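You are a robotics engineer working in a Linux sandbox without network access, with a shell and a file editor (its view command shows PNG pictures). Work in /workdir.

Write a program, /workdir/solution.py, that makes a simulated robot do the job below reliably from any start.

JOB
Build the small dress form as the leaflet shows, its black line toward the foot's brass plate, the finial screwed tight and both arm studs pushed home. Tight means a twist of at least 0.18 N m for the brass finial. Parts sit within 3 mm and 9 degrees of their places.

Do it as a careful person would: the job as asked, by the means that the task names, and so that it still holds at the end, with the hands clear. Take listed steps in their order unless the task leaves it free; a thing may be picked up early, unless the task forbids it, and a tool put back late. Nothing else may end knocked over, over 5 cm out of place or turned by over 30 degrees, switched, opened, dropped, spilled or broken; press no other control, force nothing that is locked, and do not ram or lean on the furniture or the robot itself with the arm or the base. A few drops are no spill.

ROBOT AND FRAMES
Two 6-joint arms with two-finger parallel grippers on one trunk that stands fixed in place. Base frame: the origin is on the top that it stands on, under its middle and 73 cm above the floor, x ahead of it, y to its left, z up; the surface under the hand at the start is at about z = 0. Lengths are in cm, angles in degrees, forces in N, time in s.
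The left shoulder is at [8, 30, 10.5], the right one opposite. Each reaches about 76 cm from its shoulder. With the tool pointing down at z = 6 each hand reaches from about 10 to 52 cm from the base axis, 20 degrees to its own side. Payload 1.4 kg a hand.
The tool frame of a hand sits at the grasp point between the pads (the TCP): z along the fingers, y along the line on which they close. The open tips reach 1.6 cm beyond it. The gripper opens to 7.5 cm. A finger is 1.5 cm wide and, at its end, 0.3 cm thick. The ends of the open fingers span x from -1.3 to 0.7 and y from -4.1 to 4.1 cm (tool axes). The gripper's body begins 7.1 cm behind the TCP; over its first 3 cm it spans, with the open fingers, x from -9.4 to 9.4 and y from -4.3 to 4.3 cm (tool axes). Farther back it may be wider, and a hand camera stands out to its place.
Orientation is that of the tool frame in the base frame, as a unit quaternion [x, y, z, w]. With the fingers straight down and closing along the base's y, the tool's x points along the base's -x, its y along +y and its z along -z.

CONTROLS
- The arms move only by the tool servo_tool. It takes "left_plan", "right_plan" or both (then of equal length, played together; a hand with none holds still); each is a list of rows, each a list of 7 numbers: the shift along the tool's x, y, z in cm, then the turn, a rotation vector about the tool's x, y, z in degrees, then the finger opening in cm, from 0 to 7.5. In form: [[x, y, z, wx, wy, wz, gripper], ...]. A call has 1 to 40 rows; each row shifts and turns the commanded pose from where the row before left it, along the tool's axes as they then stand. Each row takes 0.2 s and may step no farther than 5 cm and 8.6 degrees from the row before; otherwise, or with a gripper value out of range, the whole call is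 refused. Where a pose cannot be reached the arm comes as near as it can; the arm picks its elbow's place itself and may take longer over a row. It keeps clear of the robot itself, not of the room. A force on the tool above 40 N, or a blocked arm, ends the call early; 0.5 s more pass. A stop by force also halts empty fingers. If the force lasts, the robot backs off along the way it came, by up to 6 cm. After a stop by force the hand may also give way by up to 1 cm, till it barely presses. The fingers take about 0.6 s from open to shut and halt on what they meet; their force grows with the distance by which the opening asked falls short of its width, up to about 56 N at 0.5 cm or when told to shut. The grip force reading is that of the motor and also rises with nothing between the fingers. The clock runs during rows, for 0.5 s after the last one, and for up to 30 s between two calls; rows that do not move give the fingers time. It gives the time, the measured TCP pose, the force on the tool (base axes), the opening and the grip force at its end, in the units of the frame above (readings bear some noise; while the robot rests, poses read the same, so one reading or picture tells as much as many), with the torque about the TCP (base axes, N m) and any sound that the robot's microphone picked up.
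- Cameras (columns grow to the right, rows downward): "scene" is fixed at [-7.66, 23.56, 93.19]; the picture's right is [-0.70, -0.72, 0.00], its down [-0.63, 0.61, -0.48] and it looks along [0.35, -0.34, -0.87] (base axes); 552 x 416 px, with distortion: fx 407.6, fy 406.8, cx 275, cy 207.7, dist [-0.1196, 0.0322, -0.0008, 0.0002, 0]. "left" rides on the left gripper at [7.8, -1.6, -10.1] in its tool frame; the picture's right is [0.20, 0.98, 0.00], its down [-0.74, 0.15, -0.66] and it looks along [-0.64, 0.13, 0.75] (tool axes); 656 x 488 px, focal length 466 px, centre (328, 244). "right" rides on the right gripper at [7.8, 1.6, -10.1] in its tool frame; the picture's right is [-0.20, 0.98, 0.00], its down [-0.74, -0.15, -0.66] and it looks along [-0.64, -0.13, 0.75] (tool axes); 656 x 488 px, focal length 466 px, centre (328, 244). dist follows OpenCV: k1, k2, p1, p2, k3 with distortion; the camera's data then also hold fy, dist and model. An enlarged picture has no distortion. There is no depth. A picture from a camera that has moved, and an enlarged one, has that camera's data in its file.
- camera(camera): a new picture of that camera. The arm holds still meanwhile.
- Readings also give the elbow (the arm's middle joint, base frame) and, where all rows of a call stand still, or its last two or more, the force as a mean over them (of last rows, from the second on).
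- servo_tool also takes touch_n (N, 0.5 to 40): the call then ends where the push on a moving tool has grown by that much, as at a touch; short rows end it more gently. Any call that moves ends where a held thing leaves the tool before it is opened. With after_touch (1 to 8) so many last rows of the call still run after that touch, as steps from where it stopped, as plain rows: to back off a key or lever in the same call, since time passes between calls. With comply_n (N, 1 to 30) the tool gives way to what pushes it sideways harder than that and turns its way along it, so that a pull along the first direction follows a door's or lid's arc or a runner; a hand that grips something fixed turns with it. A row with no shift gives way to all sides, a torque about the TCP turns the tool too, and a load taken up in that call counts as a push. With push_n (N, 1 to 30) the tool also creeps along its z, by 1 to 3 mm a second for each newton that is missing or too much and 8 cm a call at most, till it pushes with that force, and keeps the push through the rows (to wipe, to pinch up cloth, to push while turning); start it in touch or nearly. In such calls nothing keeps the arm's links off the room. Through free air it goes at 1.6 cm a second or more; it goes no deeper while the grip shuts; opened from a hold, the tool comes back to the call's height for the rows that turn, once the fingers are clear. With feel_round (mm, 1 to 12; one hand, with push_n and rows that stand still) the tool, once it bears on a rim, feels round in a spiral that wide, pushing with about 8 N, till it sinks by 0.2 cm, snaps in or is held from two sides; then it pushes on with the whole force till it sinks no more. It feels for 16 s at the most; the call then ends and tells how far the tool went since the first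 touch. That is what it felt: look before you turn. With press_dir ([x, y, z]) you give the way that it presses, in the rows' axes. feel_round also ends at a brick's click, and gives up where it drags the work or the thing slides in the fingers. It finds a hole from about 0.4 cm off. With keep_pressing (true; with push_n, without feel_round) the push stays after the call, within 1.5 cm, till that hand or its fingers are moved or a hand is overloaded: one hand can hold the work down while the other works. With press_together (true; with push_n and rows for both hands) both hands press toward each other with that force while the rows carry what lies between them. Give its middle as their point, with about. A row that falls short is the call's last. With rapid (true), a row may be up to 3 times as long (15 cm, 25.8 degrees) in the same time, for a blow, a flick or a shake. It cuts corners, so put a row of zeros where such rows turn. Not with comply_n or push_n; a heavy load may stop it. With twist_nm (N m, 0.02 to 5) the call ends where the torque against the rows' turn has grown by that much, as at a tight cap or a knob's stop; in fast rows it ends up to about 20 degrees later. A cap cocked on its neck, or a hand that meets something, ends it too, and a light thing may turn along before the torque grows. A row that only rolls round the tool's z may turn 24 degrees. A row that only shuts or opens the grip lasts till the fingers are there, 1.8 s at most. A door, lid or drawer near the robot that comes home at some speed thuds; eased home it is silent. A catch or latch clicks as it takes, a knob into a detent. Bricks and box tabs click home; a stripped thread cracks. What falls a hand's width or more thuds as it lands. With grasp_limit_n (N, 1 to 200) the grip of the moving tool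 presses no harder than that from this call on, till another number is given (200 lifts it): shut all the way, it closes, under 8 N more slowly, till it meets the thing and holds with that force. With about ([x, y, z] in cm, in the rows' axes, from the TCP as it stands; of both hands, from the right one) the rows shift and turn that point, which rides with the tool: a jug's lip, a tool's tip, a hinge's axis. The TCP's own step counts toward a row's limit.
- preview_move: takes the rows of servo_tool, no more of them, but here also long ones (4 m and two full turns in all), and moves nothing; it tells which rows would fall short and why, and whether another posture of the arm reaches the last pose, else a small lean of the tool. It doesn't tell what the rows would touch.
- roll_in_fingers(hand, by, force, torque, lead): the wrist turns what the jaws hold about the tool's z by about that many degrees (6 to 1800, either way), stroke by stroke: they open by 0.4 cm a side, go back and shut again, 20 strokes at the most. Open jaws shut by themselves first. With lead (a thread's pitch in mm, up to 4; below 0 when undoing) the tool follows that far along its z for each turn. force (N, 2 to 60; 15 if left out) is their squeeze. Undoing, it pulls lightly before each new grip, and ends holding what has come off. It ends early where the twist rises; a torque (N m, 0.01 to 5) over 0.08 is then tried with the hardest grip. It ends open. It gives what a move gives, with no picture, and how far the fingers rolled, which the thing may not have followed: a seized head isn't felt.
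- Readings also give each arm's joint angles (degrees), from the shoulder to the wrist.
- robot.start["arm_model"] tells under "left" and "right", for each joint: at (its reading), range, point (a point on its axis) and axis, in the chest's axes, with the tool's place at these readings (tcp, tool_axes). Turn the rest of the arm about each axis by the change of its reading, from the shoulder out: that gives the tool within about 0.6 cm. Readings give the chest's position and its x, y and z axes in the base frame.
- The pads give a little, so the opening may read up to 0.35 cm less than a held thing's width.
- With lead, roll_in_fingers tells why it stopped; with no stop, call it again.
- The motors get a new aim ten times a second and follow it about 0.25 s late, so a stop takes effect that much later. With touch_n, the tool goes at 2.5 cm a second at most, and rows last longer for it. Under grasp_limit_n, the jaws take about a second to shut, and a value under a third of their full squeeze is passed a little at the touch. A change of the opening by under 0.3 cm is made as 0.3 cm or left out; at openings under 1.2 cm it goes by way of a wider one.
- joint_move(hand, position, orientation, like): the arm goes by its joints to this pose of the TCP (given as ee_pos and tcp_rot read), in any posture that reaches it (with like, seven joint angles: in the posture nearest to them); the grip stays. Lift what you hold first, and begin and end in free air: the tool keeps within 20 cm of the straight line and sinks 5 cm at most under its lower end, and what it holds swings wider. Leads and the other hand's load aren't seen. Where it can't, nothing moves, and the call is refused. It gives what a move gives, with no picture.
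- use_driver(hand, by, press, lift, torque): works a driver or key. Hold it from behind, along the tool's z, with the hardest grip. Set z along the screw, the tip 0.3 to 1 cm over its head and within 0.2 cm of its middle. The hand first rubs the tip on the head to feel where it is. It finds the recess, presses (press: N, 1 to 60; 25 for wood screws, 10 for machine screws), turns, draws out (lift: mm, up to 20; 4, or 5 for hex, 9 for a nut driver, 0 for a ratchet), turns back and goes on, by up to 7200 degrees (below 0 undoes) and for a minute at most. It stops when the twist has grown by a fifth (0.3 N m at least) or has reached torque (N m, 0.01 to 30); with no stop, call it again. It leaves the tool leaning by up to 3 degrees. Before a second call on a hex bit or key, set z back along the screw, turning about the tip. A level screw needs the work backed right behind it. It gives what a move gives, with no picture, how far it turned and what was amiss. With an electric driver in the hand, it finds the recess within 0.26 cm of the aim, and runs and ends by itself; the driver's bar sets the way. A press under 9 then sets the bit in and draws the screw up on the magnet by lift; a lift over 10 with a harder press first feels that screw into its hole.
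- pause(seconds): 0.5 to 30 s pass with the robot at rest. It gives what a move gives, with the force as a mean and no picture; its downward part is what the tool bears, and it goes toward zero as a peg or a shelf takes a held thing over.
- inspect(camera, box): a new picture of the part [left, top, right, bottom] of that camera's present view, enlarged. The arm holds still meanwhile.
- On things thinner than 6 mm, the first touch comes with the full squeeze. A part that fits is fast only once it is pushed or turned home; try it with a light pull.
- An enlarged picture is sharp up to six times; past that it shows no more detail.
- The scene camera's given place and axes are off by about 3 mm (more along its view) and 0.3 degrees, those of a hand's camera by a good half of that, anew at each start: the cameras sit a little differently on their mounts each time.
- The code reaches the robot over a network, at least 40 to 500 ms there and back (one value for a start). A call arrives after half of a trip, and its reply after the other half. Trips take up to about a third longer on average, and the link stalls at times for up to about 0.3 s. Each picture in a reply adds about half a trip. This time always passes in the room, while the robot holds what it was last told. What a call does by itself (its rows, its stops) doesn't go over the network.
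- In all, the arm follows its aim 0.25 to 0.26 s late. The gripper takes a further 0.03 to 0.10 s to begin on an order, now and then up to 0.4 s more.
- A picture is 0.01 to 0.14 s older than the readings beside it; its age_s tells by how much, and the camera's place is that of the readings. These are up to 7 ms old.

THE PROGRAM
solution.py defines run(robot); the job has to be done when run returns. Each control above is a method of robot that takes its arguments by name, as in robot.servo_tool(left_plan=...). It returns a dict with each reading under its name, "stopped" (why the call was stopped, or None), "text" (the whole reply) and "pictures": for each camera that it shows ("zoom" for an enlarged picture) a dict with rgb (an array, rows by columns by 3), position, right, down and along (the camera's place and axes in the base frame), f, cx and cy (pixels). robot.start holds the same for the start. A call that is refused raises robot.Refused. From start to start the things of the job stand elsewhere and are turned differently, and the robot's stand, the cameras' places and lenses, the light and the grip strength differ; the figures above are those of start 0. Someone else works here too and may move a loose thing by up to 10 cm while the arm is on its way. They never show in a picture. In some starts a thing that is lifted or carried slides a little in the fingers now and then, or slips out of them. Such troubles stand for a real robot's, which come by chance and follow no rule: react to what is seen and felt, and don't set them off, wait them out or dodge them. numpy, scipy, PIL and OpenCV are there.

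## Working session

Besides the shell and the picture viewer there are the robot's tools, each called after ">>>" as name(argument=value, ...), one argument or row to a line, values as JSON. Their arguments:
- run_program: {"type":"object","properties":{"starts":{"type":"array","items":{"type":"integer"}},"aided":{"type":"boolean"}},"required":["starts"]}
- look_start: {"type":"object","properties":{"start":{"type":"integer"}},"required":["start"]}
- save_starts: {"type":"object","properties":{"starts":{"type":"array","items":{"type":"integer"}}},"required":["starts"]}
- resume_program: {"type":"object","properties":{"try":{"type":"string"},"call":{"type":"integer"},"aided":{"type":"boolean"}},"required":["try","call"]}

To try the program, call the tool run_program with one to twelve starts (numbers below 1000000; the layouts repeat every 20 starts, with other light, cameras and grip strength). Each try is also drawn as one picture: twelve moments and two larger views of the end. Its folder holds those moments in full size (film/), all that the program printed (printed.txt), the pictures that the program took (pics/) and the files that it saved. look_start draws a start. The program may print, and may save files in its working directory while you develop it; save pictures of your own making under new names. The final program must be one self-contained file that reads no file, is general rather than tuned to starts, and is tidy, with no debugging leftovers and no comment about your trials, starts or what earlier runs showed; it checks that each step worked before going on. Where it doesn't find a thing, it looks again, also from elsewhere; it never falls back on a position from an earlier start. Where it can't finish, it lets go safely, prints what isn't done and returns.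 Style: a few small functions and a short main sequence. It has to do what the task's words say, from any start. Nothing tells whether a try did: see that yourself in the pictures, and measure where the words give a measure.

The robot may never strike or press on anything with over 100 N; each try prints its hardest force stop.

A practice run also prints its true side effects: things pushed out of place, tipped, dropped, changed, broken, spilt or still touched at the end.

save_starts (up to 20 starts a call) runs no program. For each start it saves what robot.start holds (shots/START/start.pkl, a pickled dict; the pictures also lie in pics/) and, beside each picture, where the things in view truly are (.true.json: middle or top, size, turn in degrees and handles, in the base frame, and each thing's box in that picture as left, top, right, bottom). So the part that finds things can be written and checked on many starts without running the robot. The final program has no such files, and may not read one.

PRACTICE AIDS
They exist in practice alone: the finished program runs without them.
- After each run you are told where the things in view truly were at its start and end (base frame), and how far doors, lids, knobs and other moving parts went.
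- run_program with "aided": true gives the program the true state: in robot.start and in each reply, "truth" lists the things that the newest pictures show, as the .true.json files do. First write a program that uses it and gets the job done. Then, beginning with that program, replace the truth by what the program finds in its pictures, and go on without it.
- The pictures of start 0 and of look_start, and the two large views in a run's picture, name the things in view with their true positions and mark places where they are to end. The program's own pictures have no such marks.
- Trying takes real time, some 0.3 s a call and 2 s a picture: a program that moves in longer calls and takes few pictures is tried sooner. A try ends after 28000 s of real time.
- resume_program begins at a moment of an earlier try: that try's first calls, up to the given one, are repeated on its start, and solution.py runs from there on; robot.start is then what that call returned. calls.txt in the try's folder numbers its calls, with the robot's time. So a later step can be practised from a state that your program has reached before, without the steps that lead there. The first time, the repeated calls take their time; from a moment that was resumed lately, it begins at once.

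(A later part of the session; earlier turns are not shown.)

>>> run_program(
  starts=[21,22,23,24,25,26,27,28,30,31,32,35],
  aided=true,
)

```text
start 21: the program ran to its end; ended at 30 s after 46 calls; force stops 0; side effects: none; picture: runs/018_start21/film.png
truly, at the start (base frame, cm): black foot middle [23.5, -0.2, 1.7], turned 37.0 degrees; column middle [36.8, -18.4, 13.5], turned -94.0 degrees; turned stem middle [18.8, -41.2, 1.9], turned 47.0 degrees; hem plate middle [25.4, 28.4, 0.4], turned -61.0 degrees; hip section middle [39.5, 23.0, 1.8], turned 55.0 degrees; waist section middle [40.6, -46.6, 1.6], turned -55.0 degrees; rib section middle [38.4, -2.7, 1.0], turned -101.0 degrees; bust section middle [24.9, 40.4, 1.3], turned -142.0 degrees; shoulder section middle [44.8, 7.7, 1.7], turned -112.0 degrees; neck section middle [30.3, -33.5, 0.9], turned -107.0 degrees; neck plate middle [64.5, -34.4, 0.4], turned -150.0 degrees; arm stud middle [30.1, -16.1, 4.0], turned 86.0 degrees; brass finial middle [17.9, -20.4, 1.4], turned 10.0 degrees; parts holder middle [33.8, -18.2, 2.5], turned -94.0 degrees; dress form leaflet middle [64.0, -4.1, 13.3], turned -89.0 degrees
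truly, at the end (base frame, cm): black foot middle [23.5, -0.2, 1.7], turned 37.0 degrees; column middle [36.8, -18.4, 13.5], turned -94.0 degrees; turned stem middle [18.8, -41.2, 1.9], turned 47.0 degrees; hem plate middle [25.4, 28.4, 0.4], turned -61.0 degrees; hip section middle [39.5, 23.0, 1.8], turned 55.0 degrees; waist section middle [40.6, -46.6, 1.6], turned -55.0 degrees; rib section middle [38.4, -2.7, 1.0], turned -101.0 degrees; bust section middle [24.9, 40.4, 1.3], turned -142.0 degrees; shoulder section middle [44.8, 7.7, 1.7], turned -112.0 degrees; neck section middle [30.3, -33.5, 0.9], turned -107.0 degrees; neck plate middle [64.5, -34.4, 0.4], turned -150.0 degrees; arm stud middle [30.1, -16.1, 4.0], turned 86.0 degrees; brass finial middle [17.9, -20.4, 1.4], turned 10.0 degrees
241 179; 62 60; 2 0;

start 22: the program ran to its end; ended at 39 s after 46 calls; force stops 0; side effects: none; picture: runs/018_start22/film.png
truly, at the start (base frame, cm): black foot middle [34.3, -14.5, 1.7], turned -91.0 degrees; column middle [46.5, -36.8, 13.5], turned -109.0 degrees; hem plate middle [21.3, 5.2, 0.4], turned -163.0 degrees; hip section middle [47.5, 20.8, 1.8], turned 103.0 degrees; waist section middle [11.0, -48.3, 1.6], turned 57.0 degrees; rib section middle [21.0, -4.6, 1.0], turned -20.0 degrees; bust section middle [31.3, 13.1, 1.3], turned 84.0 degrees; shoulder section middle [33.9, 1.8, 1.7], turned 15.0 degrees; neck section middle [32.4, -50.8, 0.9], turned 29.0 degrees; neck plate middle [23.1, -28.4, 0.4], turned 140.0 degrees; arm stud middle [40.7, -32.8, 4.0], turned 71.0 degrees; arm stud middle [39.5, -36.4, 4.0], turned 71.0 degrees; brass finial middle [43.5, -47.2, 1.4], turned -173.0 degrees; parts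 holder middle [43.7, -35.8, 2.5], turned -109.0 degrees; dress form leaflet middle [63.6, -15.7, 13.3], turned -91.0 degrees
truly, at the end (base frame, cm): black foot middle [34.3, -14.5, 1.7], turned -91.0 degrees; column middle [46.5, -36.8, 13.5], turned -109.0 degrees; turned stem middle [23.0, -18.7, 1.9], turned -11.0 degrees; hem plate middle [21.3, 5.2, 0.4], turned -163.0 degrees; hip section middle [47.5, 20.8, 1.8], turned 103.0 degrees; rib section middle [21.0, -4.6, 1.0], turned -20.0 degrees; bust section middle [31.3, 13.1, 1.3], turned 84.0 degrees; shoulder section middle [33.9, 1.8, 1.7], turned 15.0 degrees; neck section middle [32.4, -50.8, 0.9], turned 29.0 degrees; neck plate middle [23.1, -28.4, 0.4], turned 140.0 degrees; arm stud middle [40.7, -32.8, 4.0], turned 71.0 degrees; arm stud middle [39.5, -36.4, 4.0], turned 71.0 degrees; brass finial middle [43.5, -47.2, 1.4], turned -173.0 degrees
250 192; 58 56; 2 0;

start 23: the program ran to its end; ended at 29 s after 44 calls; force stops 0; side effects: none; picture: runs/018_start23/film.png
truly, at the start (base frame, cm): black foot middle [36.0, 11.1, 1.7], turned -177.0 degrees; column middle [46.7, -5.7, 13.5], turned -88.0 degrees; turned stem middle [10.0, -1.5, 1.9], turned 114.0 degrees; hem plate middle [15.6, 21.6, 0.4], turned -102.0 degrees; hip section middle [27.5, 43.6, 1.8], turned 77.0 degrees; waist section middle [40.1, -20.1, 1.6], turned -34.0 degrees; rib section middle [41.7, 26.4, 1.0], turned 43.0 degrees; bust section middle [13.0, 43.5, 1.3], turned -98.0 degrees; shoulder section middle [42.4, 50.9, 1.7], turned -34.0 degrees; neck section middle [46.1, 11.9, 0.9], turned 178.0 degrees; neck plate middle [15.9, 3.2, 0.4], turned -87.0 degrees; arm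 stud middle [40.0, -7.8, 4.0], turned 92.0 degrees; brass finial middle [34.0, -3.7, 1.4], turned 16.0 degrees; dress form leaflet middle [62.5, 21.1, 13.3], turned -94.0 degrees; parts holder middle [43.7, -5.8, 2.5], turned -88.0 degrees
truly, at the end (base frame, cm): black foot middle [36.0, 11.1, 1.7], turned -177.0 degrees; column middle [46.7, -5.7, 13.5], turned -88.0 degrees; hem plate middle [15.6, 21.6, 0.4], turned -102.0 degrees; hip section middle [27.5, 43.6, 1.8], turned 77.0 degrees; waist section middle [40.1, -20.1, 1.6], turned -34.0 degrees; rib section middle [41.7, 26.4, 1.0], turned 43.0 degrees; bust section middle [13.0, 43.5, 1.3], turned -98.0 degrees; shoulder section middle [42.4, 50.9, 1.7], turned -34.0 degrees; neck section middle [46.1, 11.9, 0.9], turned 178.0 degrees; arm stud middle [40.0, -7.8, 4.0], turned 92.0 degrees; brass finial middle [34.0, -3.7, 1.4], turned 16.0 degrees
249 183; 66 52; 14 3;

start 24: the program ran to its end; ended at 32 s after 44 calls; force stops 0; side effects: none; picture: runs/018_start24/film.png
truly, at the start (base frame, cm): black foot middle [32.3, -12.3, 1.7], turned 0.0 degrees; column middle [40.6, -32.3, 13.5], turned -104.0 degrees; turned stem middle [23.6, -38.2, 1.9], turned 118.0 degrees; hem plate middle [14.4, -2.0, 0.4], turned -63.0 degrees; hip section middle [46.9, 5.4, 1.8], turned 61.0 degrees; waist section middle [43.5, -47.4, 1.6], turned -129.0 degrees; rib section middle [47.0, -11.5, 1.0], turned 152.0 degrees; bust section middle [27.8, 2.1, 1.3], turned 160.0 degrees; shoulder section middle [35.5, 11.7, 1.7], turned -5.0 degrees; neck section middle [58.6, -45.5, 0.9], turned 167.0 degrees; neck plate middle [12.8, -37.0, 0.4], turned -8.0 degrees; arm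 stud middle [34.4, -28.8, 4.0], turned 78.0 degrees; arm stud middle [33.5, -32.4, 4.0], turned 76.0 degrees; brass finial middle [51.7, -32.1, 1.4], turned -81.0 degrees; parts holder middle [37.7, -31.5, 2.5], turned -104.0 degrees; dress form leaflet middle [64.4, -7.7, 13.3], turned -90.0 degrees
truly, at the end (base frame, cm): black foot middle [32.3, -12.3, 1.7], turned 0.0 degrees; column middle [40.6, -32.3, 13.5], turned -104.0 degrees; hem plate middle [14.4, -2.0, 0.4], turned -63.0 degrees; hip section middle [46.9, 5.4, 1.8], turned 61.0 degrees; waist section middle [43.5, -47.4, 1.6], turned -129.0 degrees; rib section middle [47.0, -11.5, 1.0], turned 152.0 degrees; bust section middle [27.8, 2.1, 1.3], turned 160.0 degrees; shoulder section middle [35.5, 11.7, 1.7], turned -5.0 degrees; neck section middle [58.6, -45.5, 0.9], turned 167.0 degrees; arm stud middle [34.4, -28.8, 4.0], turned 78.0 degrees; arm stud middle [33.5, -32.4, 4.0], turned 76.0 degrees; brass finial middle [51.7, -32.1, 1.4], turned -81.0 degrees
187 152; 35 30; 5 2;

start 25: the program ran to its end; ended at 53 s after 53 calls; force stops 0; side effects: none; picture: runs/018_start25/film.png
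truly, at the start (base frame, cm): black foot middle [24.7, 0.1, 1.7], turned 162.0 degrees; column middle [36.3, -17.1, 13.5], turned -80.0 degrees; turned stem middle [29.0, -31.7, 1.9], turned -159.0 degrees; hem plate middle [32.5, 20.7, 0.4], turned 53.0 degrees; hip section middle [47.5, 38.6, 1.8], turned -56.0 degrees; waist section middle [43.4, -29.4, 1.6], turned -1.0 degrees; rib section middle [16.2, 14.5, 1.0], turned 43.0 degrees; bust section middle [44.4, 25.3, 1.3], turned -170.0 degrees; shoulder section middle [23.8, 35.7, 1.7], turned 167.0 degrees; neck section middle [10.3, -0.6, 0.9], turned 43.0 degrees; neck plate middle [25.9, -41.4, 0.4], turned 64.0 degrees; arm stud middle [29.2, -16.4, 4.0], turned 99.0 degrees; brass finial middle [39.6, -39.4, 1.4], turned 172.0 degrees; parts holder middle [33.3, -17.6, 2.5], turned -80.0 degrees; dress form leaflet middle [63.1, 1.9, 13.3], turned -93.0 degrees
truly, at the end (base frame, cm): column middle [36.3, -17.1, 13.5], turned -80.0 degrees; turned stem middle [29.0, -31.7, 1.9], turned -159.0 degrees; hip section middle [47.5, 38.6, 1.8], turned -56.0 degrees; waist section middle [43.4, -29.4, 1.6], turned -1.0 degrees; rib section middle [16.2, 14.5, 1.0], turned 43.0 degrees; bust section middle [44.4, 25.3, 1.3], turned -170.0 degrees; shoulder section middle [23.8, 35.7, 1.7], turned 167.0 degrees; neck section middle [10.3, -0.6, 0.9], turned 43.0 degrees; arm stud middle [29.2, -16.4, 4.0], turned 99.0 degrees; brass finial middle [39.6, -39.4, 1.4], turned 172.0 degrees
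249 180; 69 47; 22 4;

start 26: the program ran to its end; ended at 31 s after 49 calls; force stops 0; side effects: none; picture: runs/018_start26/film.png
truly, at the start (base frame, cm): black foot middle [33.3, 13.4, 1.7], turned -73.0 degrees; column middle [32.0, -12.0, 13.5], turned -90.0 degrees; turned stem middle [35.8, 0.0, 1.9], turned 169.0 degrees; hem plate middle [10.8, 11.1, 0.4], turned -137.0 degrees; hip section middle [51.5, 43.2, 1.8], turned 142.0 degrees; waist section middle [14.2, -14.1, 1.6], turned 105.0 degrees; rib section middle [47.7, 13.3, 1.0], turned -12.0 degrees; bust section middle [18.0, 22.6, 1.3], turned -52.0 degrees; shoulder section middle [28.3, 36.4, 1.7], turned -163.0 degrees; neck section middle [41.8, -17.4, 0.9], turned -55.0 degrees; neck plate middle [33.2, -31.9, 0.4], turned 100.0 degrees; arm stud middle [25.1, -10.1, 4.0], turned 90.0 degrees; arm stud middle [25.2, -13.9, 4.0], turned 90.0 degrees; parts holder middle [29.0, -12.0, 2.5], turned -90.0 degrees; dress form leaflet middle [63.5, 10.7, 13.3], turned -91.0 degrees
truly, at the end (base frame, cm): black foot middle [33.3, 13.4, 1.7], turned -73.0 degrees; column middle [32.0, -12.0, 13.5], turned -90.0 degrees; turned stem middle [35.8, 0.0, 1.9], turned 169.0 degrees; hem plate middle [10.8, 11.1, 0.4], turned -137.0 degrees; hip section middle [51.5, 43.2, 1.8], turned 142.0 degrees; waist section middle [14.2, -14.1, 1.6], turned 105.0 degrees; rib section middle [47.7, 13.3, 1.0], turned -12.0 degrees; bust section middle [18.0, 22.6, 1.3], turned -52.0 degrees; neck section middle [41.8, -17.4, 0.9], turned -55.0 degrees; arm stud middle [25.1, -10.1, 4.0], turned 90.0 degrees; arm stud middle [25.2, -13.9, 4.0], turned 90.0 degrees; brass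 finial middle [41.4, -2.7, 1.4], turned 65.0 degrees
203 134; 69 52; 17 3;

start 27: the program ran to its end; ended at 52 s after 48 calls; force stops 0; side effects: none; picture: runs/018_start27/film.png
truly, at the start (base frame, cm): black foot middle [35.1, 9.3, 1.7], turned 178.0 degrees; column middle [42.1, -4.9, 13.5], turned -85.0 degrees; turned stem middle [33.4, 29.1, 1.9], turned -134.0 degrees; hem plate middle [4.2, 15.2, 0.4], turned 164.0 degrees; hip section middle [22.2, 18.7, 1.8], turned -98.0 degrees; waist section middle [19.0, -29.3, 1.6], turned 149.0 degrees; rib section middle [23.4, -1.2, 1.0], turned -87.0 degrees; bust section middle [24.7, 40.5, 1.3], turned 33.0 degrees; shoulder section middle [35.9, 37.7, 1.7], turned 48.0 degrees; neck plate middle [26.2, -11.6, 0.4], turned -130.0 degrees; arm stud middle [35.2, -3.7, 4.0], turned 95.0 degrees; arm stud middle [35.5, -7.4, 4.0], turned 95.0 degrees; brass finial middle [49.6, -18.7, 1.4], turned 76.0 degrees; parts holder middle [39.1, -5.2, 2.5], turned -85.0 degrees; dress form leaflet middle [59.1, 9.4, 13.3], turned -91.0 degrees
truly, at the end (base frame, cm): black foot middle [35.1, 9.3, 1.7], turned 178.0 degrees; column middle [42.1, -4.9, 13.5], turned -85.0 degrees; turned stem middle [33.4, 29.1, 1.9], turned -134.0 degrees; hem plate middle [4.2, 15.2, 0.4], turned 164.0 degrees; waist section middle [19.0, -29.3, 1.6], turned 149.0 degrees; rib section middle [23.4, -1.2, 1.0], turned -87.0 degrees; shoulder section middle [35.9, 37.7, 1.7], turned 48.0 degrees
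211 144; 67 51; 16 4;

start 28: the program ran to its end; ended at 32 s after 51 calls; force stops 0; side effects: none; picture: runs/018_start28/film.png
truly, at the start (base frame, cm): black foot middle [33.1, -7.3, 1.7], turned -172.0 degrees; column middle [44.6, -33.4, 13.5], turned -107.0 degrees; turned stem middle [55.2, -42.0, 1.9], turned -67.0 degrees; hem plate middle [47.8, 21.7, 0.4], turned -115.0 degrees; hip section middle [35.3, 27.5, 1.8], turned 89.0 degrees; waist section middle [22.8, -49.6, 1.6], turned 20.0 degrees; rib section middle [16.5, -4.2, 1.0], turned 124.0 degrees; bust section middle [13.9, 17.3, 1.3], turned -91.0 degrees; shoulder section middle [32.4, 14.9, 1.7], turned 107.0 degrees; neck section middle [39.1, -20.1, 0.9], turned -27.0 degrees; neck plate middle [44.5, -52.2, 0.4], turned -15.0 degrees; arm stud middle [38.6, -29.6, 4.0], turned 73.0 degrees; arm stud middle [37.5, -33.2, 4.0], turned 73.0 degrees; parts holder middle [41.7, -32.5, 2.5], turned -107.0 degrees; dress form leaflet middle [63.6, -12.7, 13.3], turned -91.0 degrees
truly, at the end (base frame, cm): black foot middle [33.1, -7.3, 1.7], turned -172.0 degrees; column middle [44.6, -33.4, 13.5], turned -107.0 degrees; turned stem middle [55.2, -42.0, 1.9], turned -67.0 degrees; hem plate middle [47.8, 21.7, 0.4], turned -115.0 degrees; hip section middle [35.3, 27.5, 1.8], turned 89.0 degrees; waist section middle [22.8, -49.6, 1.6], turned 20.0 degrees; rib section middle [16.5, -4.2, 1.0], turned 124.0 degrees; bust section middle [13.9, 17.3, 1.3], turned -91.0 degrees; shoulder section middle [32.4, 14.9, 1.7], turned 107.0 degrees; neck section middle [39.1, -20.1, 0.9], turned -27.0 degrees; neck plate middle [44.5, -52.2, 0.4], turned -15.0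 degrees; arm stud middle [38.6, -29.6, 4.0], turned 73.0 degrees; arm stud middle [37.5, -33.2, 4.0], turned 73.0 degrees
204 131; 73 52; 21 1;

start 30: the program ran to its end; ended at 38 s after 51 calls; force stops 1, the hardest at 53 N; side effects: none; picture: runs/018_start30/film.png
truly, at the start (base frame, cm): black foot middle [44.3, 10.8, 1.7], turned -153.0 degrees; column middle [29.0, -5.0, 13.5], turned -135.0 degrees; turned stem middle [8.6, 4.7, 1.9], turned -72.0 degrees; hem plate middle [33.1, 23.3, 0.4], turned 47.0 degrees; hip section middle [42.4, 33.3, 1.8], turned -53.0 degrees; waist section middle [17.8, -11.5, 1.6], turned 42.0 degrees; rib section middle [24.8, 13.7, 1.0], turned -18.0 degrees; bust section middle [30.1, 51.4, 1.3], turned -95.0 degrees; shoulder section middle [60.3, 21.2, 1.7], turned -22.0 degrees; neck section middle [39.0, -2.6, 0.9], turned 108.0 degrees; neck plate middle [16.3, 1.2, 0.4], turned -1.0 degrees; arm stud middle [25.5, 1.2, 4.0], turned 45.0 degrees; arm stud middle [22.9, -1.5, 4.0], turned 45.0 degrees; brass finial middle [31.7, -21.3, 1.4], turned -42.0 degrees; parts holder middle [26.9, -2.8, 2.5], turned -135.0 degrees; dress form leaflet middle [58.9, -3.6, 13.3], turned -136.0 degrees
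truly, at the end (base frame, cm): black foot middle [44.3, 10.8, 1.7], turned -153.0 degrees; column middle [29.0, -5.0, 13.5], turned -135.0 degrees; turned stem middle [8.6, 4.7, 1.9], turned -72.0 degrees; hem plate middle [33.1, 23.3, 0.4], turned 47.0 degrees; hip section middle [42.4, 33.3, 1.8], turned -53.0 degrees; waist section middle [17.8, -11.5, 1.6], turned 42.0 degrees; rib section middle [24.8, 13.7, 1.0], turned -18.0 degrees; bust section middle [30.1, 51.4, 1.3], turned -95.0 degrees; shoulder section middle [60.3, 21.2, 1.7], turned -22.0 degrees; neck section middle [39.0, -2.6, 0.9], turned 108.0 degrees; neck plate middle [16.3, 1.2, 0.4], turned -1.0 degrees; arm stud middle [25.5, 1.2, 4.0], turned 45.0 degrees; arm stud middle [22.9, -1.5, 4.0], turned 45.0 degrees
212 136;    ! right 23.2 ['stops so far: 1, the hardest at 53 N', 'stopped in row 9 (right hand): the force on the tool passed its limit at 53 N (the readings are from after the stop); the commanded pose is now the measured one']
right arm: stopped in row 9 (right hand): the force on the tool passed its limit at 53 N (the readings are from after the stop); the commanded pose is now the measured one
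76 31;    ! left 29.9 ['stops so far: 1, the hardest at 53 N']
   ! right 36.4 ['stops so far: 1, the hardest at 53 N']
45 4;

start 31: the program ran to its end; ended at 25 s after 47 calls; force stops 0; side effects: none; picture: runs/018_start31/film.png
truly, at the start (base frame, cm): black foot middle [36.5, 17.0, 1.7], turned -89.0 degrees; column middle [47.1, -5.1, 13.5], turned -98.0 degrees; turned stem middle [26.7, -25.4, 1.9], turned -101.0 degrees; hem plate middle [22.4, 17.3, 0.4], turned 108.0 degrees; hip section middle [49.2, 52.7, 1.8], turned -162.0 degrees; waist section middle [48.0, -21.8, 1.6], turned 171.0 degrees; rib section middle [19.9, 35.6, 1.0], turned 61.0 degrees; bust section middle [33.9, 40.2, 1.3], turned -23.0 degrees; shoulder section middle [46.1, 41.7, 1.7], turned 97.0 degrees; neck section middle [23.5, -13.2, 0.9], turned 89.0 degrees; neck plate middle [25.9, -3.4, 0.4], turned -57.0 degrees; arm stud middle [40.6, -2.2, 4.0], turned 82.0 degrees; arm stud middle [40.1, -5.9, 4.0], turned 82.0 degrees; brass finial middle [23.7, 6.9, 1.4], turned -129.0 degrees; dress form leaflet middle [62.6, 19.4, 13.3], turned -90.0 degrees; parts holder middle [44.1, -4.6, 2.5], turned -98.0 degrees
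truly, at the end (base frame, cm): black foot middle [36.5, 17.0, 1.7], turned -89.0 degrees; column middle [47.1, -5.1, 13.5], turned -98.0 degrees; turned stem middle [26.7, -25.4, 1.9], turned -101.0 degrees; hem plate middle [22.4, 17.3, 0.4], turned 108.0 degrees; hip section middle [49.2, 52.7, 1.8], turned -162.0 degrees; waist section middle [48.0, -21.8, 1.6], turned 171.0 degrees; rib section middle [19.9, 35.6, 1.0], turned 61.0 degrees; bust section middle [33.9, 40.2, 1.3], turned -23.0 degrees; shoulder section middle [46.1, 41.7, 1.7], turned 97.0 degrees; neck section middle [23.5, -13.2, 0.9], turned 89.0 degrees; neck plate middle [25.9, -3.4, 0.4], turned -57.0 degrees; arm stud middle [40.6, -2.2, 4.0], turned 82.0 degrees; arm stud middle [40.1, -5.9, 4.0], turned 82.0 degrees; brass finial middle [23.7, 6.9, 1.4], turned -129.0 degrees
252 195; 57 56; 1 0;

start 32: the program ran to its end; ended at 29 s after 39 calls; force stops 0; side effects: none; picture: runs/018_start32/film.png
truly, at the start (base frame, cm): black foot middle [35.2, 14.7, 1.7], turned 12.0 degrees; column middle [34.4, -7.4, 13.5], turned -125.0 degrees; turned stem middle [43.7, -8.8, 1.9], turned -120.0 degrees; hem plate middle [26.9, 35.9, 0.4], turned -135.0 degrees; hip section middle [46.5, 49.8, 1.8], turned -153.0 degrees; waist section middle [60.0, -18.9, 1.6], turned -76.0 degrees; rib section middle [40.7, 29.9, 1.0], turned 76.0 degrees; bust section middle [9.7, 45.8, 1.3], turned -166.0 degrees; shoulder section middle [23.3, 47.7, 1.7], turned -140.0 degrees; neck section middle [30.4, -16.9, 0.9], turned -128.0 degrees; neck plate middle [16.8, 2.2, 0.4], turned -129.0 degrees; arm stud middle [29.9, -2.0, 4.0], turned 55.0 degrees; brass finial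 middle [19.9, -16.9, 1.4], turned -141.0 degrees; parts holder middle [32.0, -5.7, 2.5], turned -125.0 degrees; dress form leaflet middle [64.1, 15.3, 13.3], turned -89.0 degrees
truly, at the end (base frame, cm): black foot middle [35.2, 14.7, 1.7], turned 12.0 degrees; column middle [34.4, -7.4, 13.5], turned -125.0 degrees; turned stem middle [43.7, -8.8, 1.9], turned -120.0 degrees; hem plate middle [26.9, 35.9, 0.4], turned -135.0 degrees; hip section middle [46.5, 49.8, 1.8], turned -153.0 degrees; waist section middle [60.0, -18.9, 1.6], turned -76.0 degrees; rib section middle [40.7, 29.9, 1.0], turned 76.0 degrees; bust section middle [9.7, 45.8, 1.3], turned -166.0 degrees; shoulder section middle [23.3, 47.7, 1.7], turned -140.0 degrees; neck section middle [30.4, -16.9, 0.9], turned -128.0 degrees; neck plate middle [16.8, 2.2, 0.4], turned -129.0 degrees; arm stud middle [29.9, -2.0, 4.0], turned 55.0 degrees; brass finial middle [19.9, -16.9, 1.4], turned -141.0 degrees
252 191; 61 58; 3 0;

start 35: the program ran to its end; ended at 38 s after 53 calls; force stops 0; side effects: none; picture: runs/018_start35/film.png
truly, at the start (base frame, cm): black foot middle [21.0, -6.6, 1.7], turned -151.0 degrees; column middle [37.9, -24.6, 13.5], turned -86.0 degrees; turned stem middle [26.9, 12.9, 1.9], turned -149.0 degrees; hem plate middle [13.6, 13.2, 0.4], turned -117.0 degrees; hip section middle [45.9, 23.2, 1.8], turned -112.0 degrees; waist section middle [22.4, -35.4, 1.6], turned -77.0 degrees; rib section middle [48.0, -3.3, 1.0], turned 73.0 degrees; bust section middle [23.1, 36.6, 1.3], turned 62.0 degrees; shoulder section middle [39.5, 13.4, 1.7], turned -4.0 degrees; neck section middle [39.2, 4.2, 0.9], turned -74.0 degrees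; neck plate middle [47.9, -21.2, 0.4], turned -15.0 degrees; arm stud middle [30.9, -23.2, 4.0], turned 94.0 degrees; brass finial middle [33.7, -5.0, 1.4], turned -60.0 degrees; parts holder middle [34.9, -24.8, 2.5], turned -86.0 degrees; dress form leaflet middle [63.5, -3.8, 13.3], turned -90.0 degrees
truly, at the end (base frame, cm): black foot middle [21.0, -6.6, 1.7], turned -151.0 degrees; column middle [37.9, -24.6, 13.5], turned -86.0 degrees; turned stem middle [26.9, 12.9, 1.9], turned -149.0 degrees; hem plate middle [13.6, 13.2, 0.4], turned -117.0 degrees; hip section middle [45.9, 23.2, 1.8], turned -112.0 degrees; waist section middle [22.4, -35.4, 1.6], turned -77.0 degrees; rib section middle [48.0, -3.3, 1.0], turned 73.0 degrees; bust section middle [23.1, 36.6, 1.3], turned 62.0 degrees; shoulder section middle [39.5, 13.4, 1.7], turned -4.0 degrees; neck section middle [39.2, 4.2, 0.9], turned -74.0 degrees; neck plate middle [47.9, -21.2, 0.4], turned -15.0 degrees; arm stud middle [30.9, -23.2, 4.0], turned 94.0 degrees; brass finial middle [33.7, -5.0, 1.4], turned -60.0 degrees
231 172; 59 54; 5 1;
```

```bash
cd /workdir && ls && wc -l src/*.py tools/*
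```

```text
pics
runs
shots
solution.py
src
start0
tools
v
  328 src/arm.py
   40 src/dv.py
  111 src/e0.py
  117 src/kin.py
  171 src/see.py
  135 src/shapes.py
   62 src/world.py
   20 src/x1.py
   24 src/x10.py
   12 src/x11.py
    9 src/x2.py
   37 src/x3.py
   19 src/x4.py
   14 src/x5.py
   27 src/x6.py
   31 src/x7.py
   33 src/x8.py
   16 src/x9.py
    3 tools/b.sh
    6 tools/d2.py
   31 tools/dev.py
   25 tools/fitarm.py
   39 tools/fitshape.py
   12 tools/mont.py
 1322 total
```

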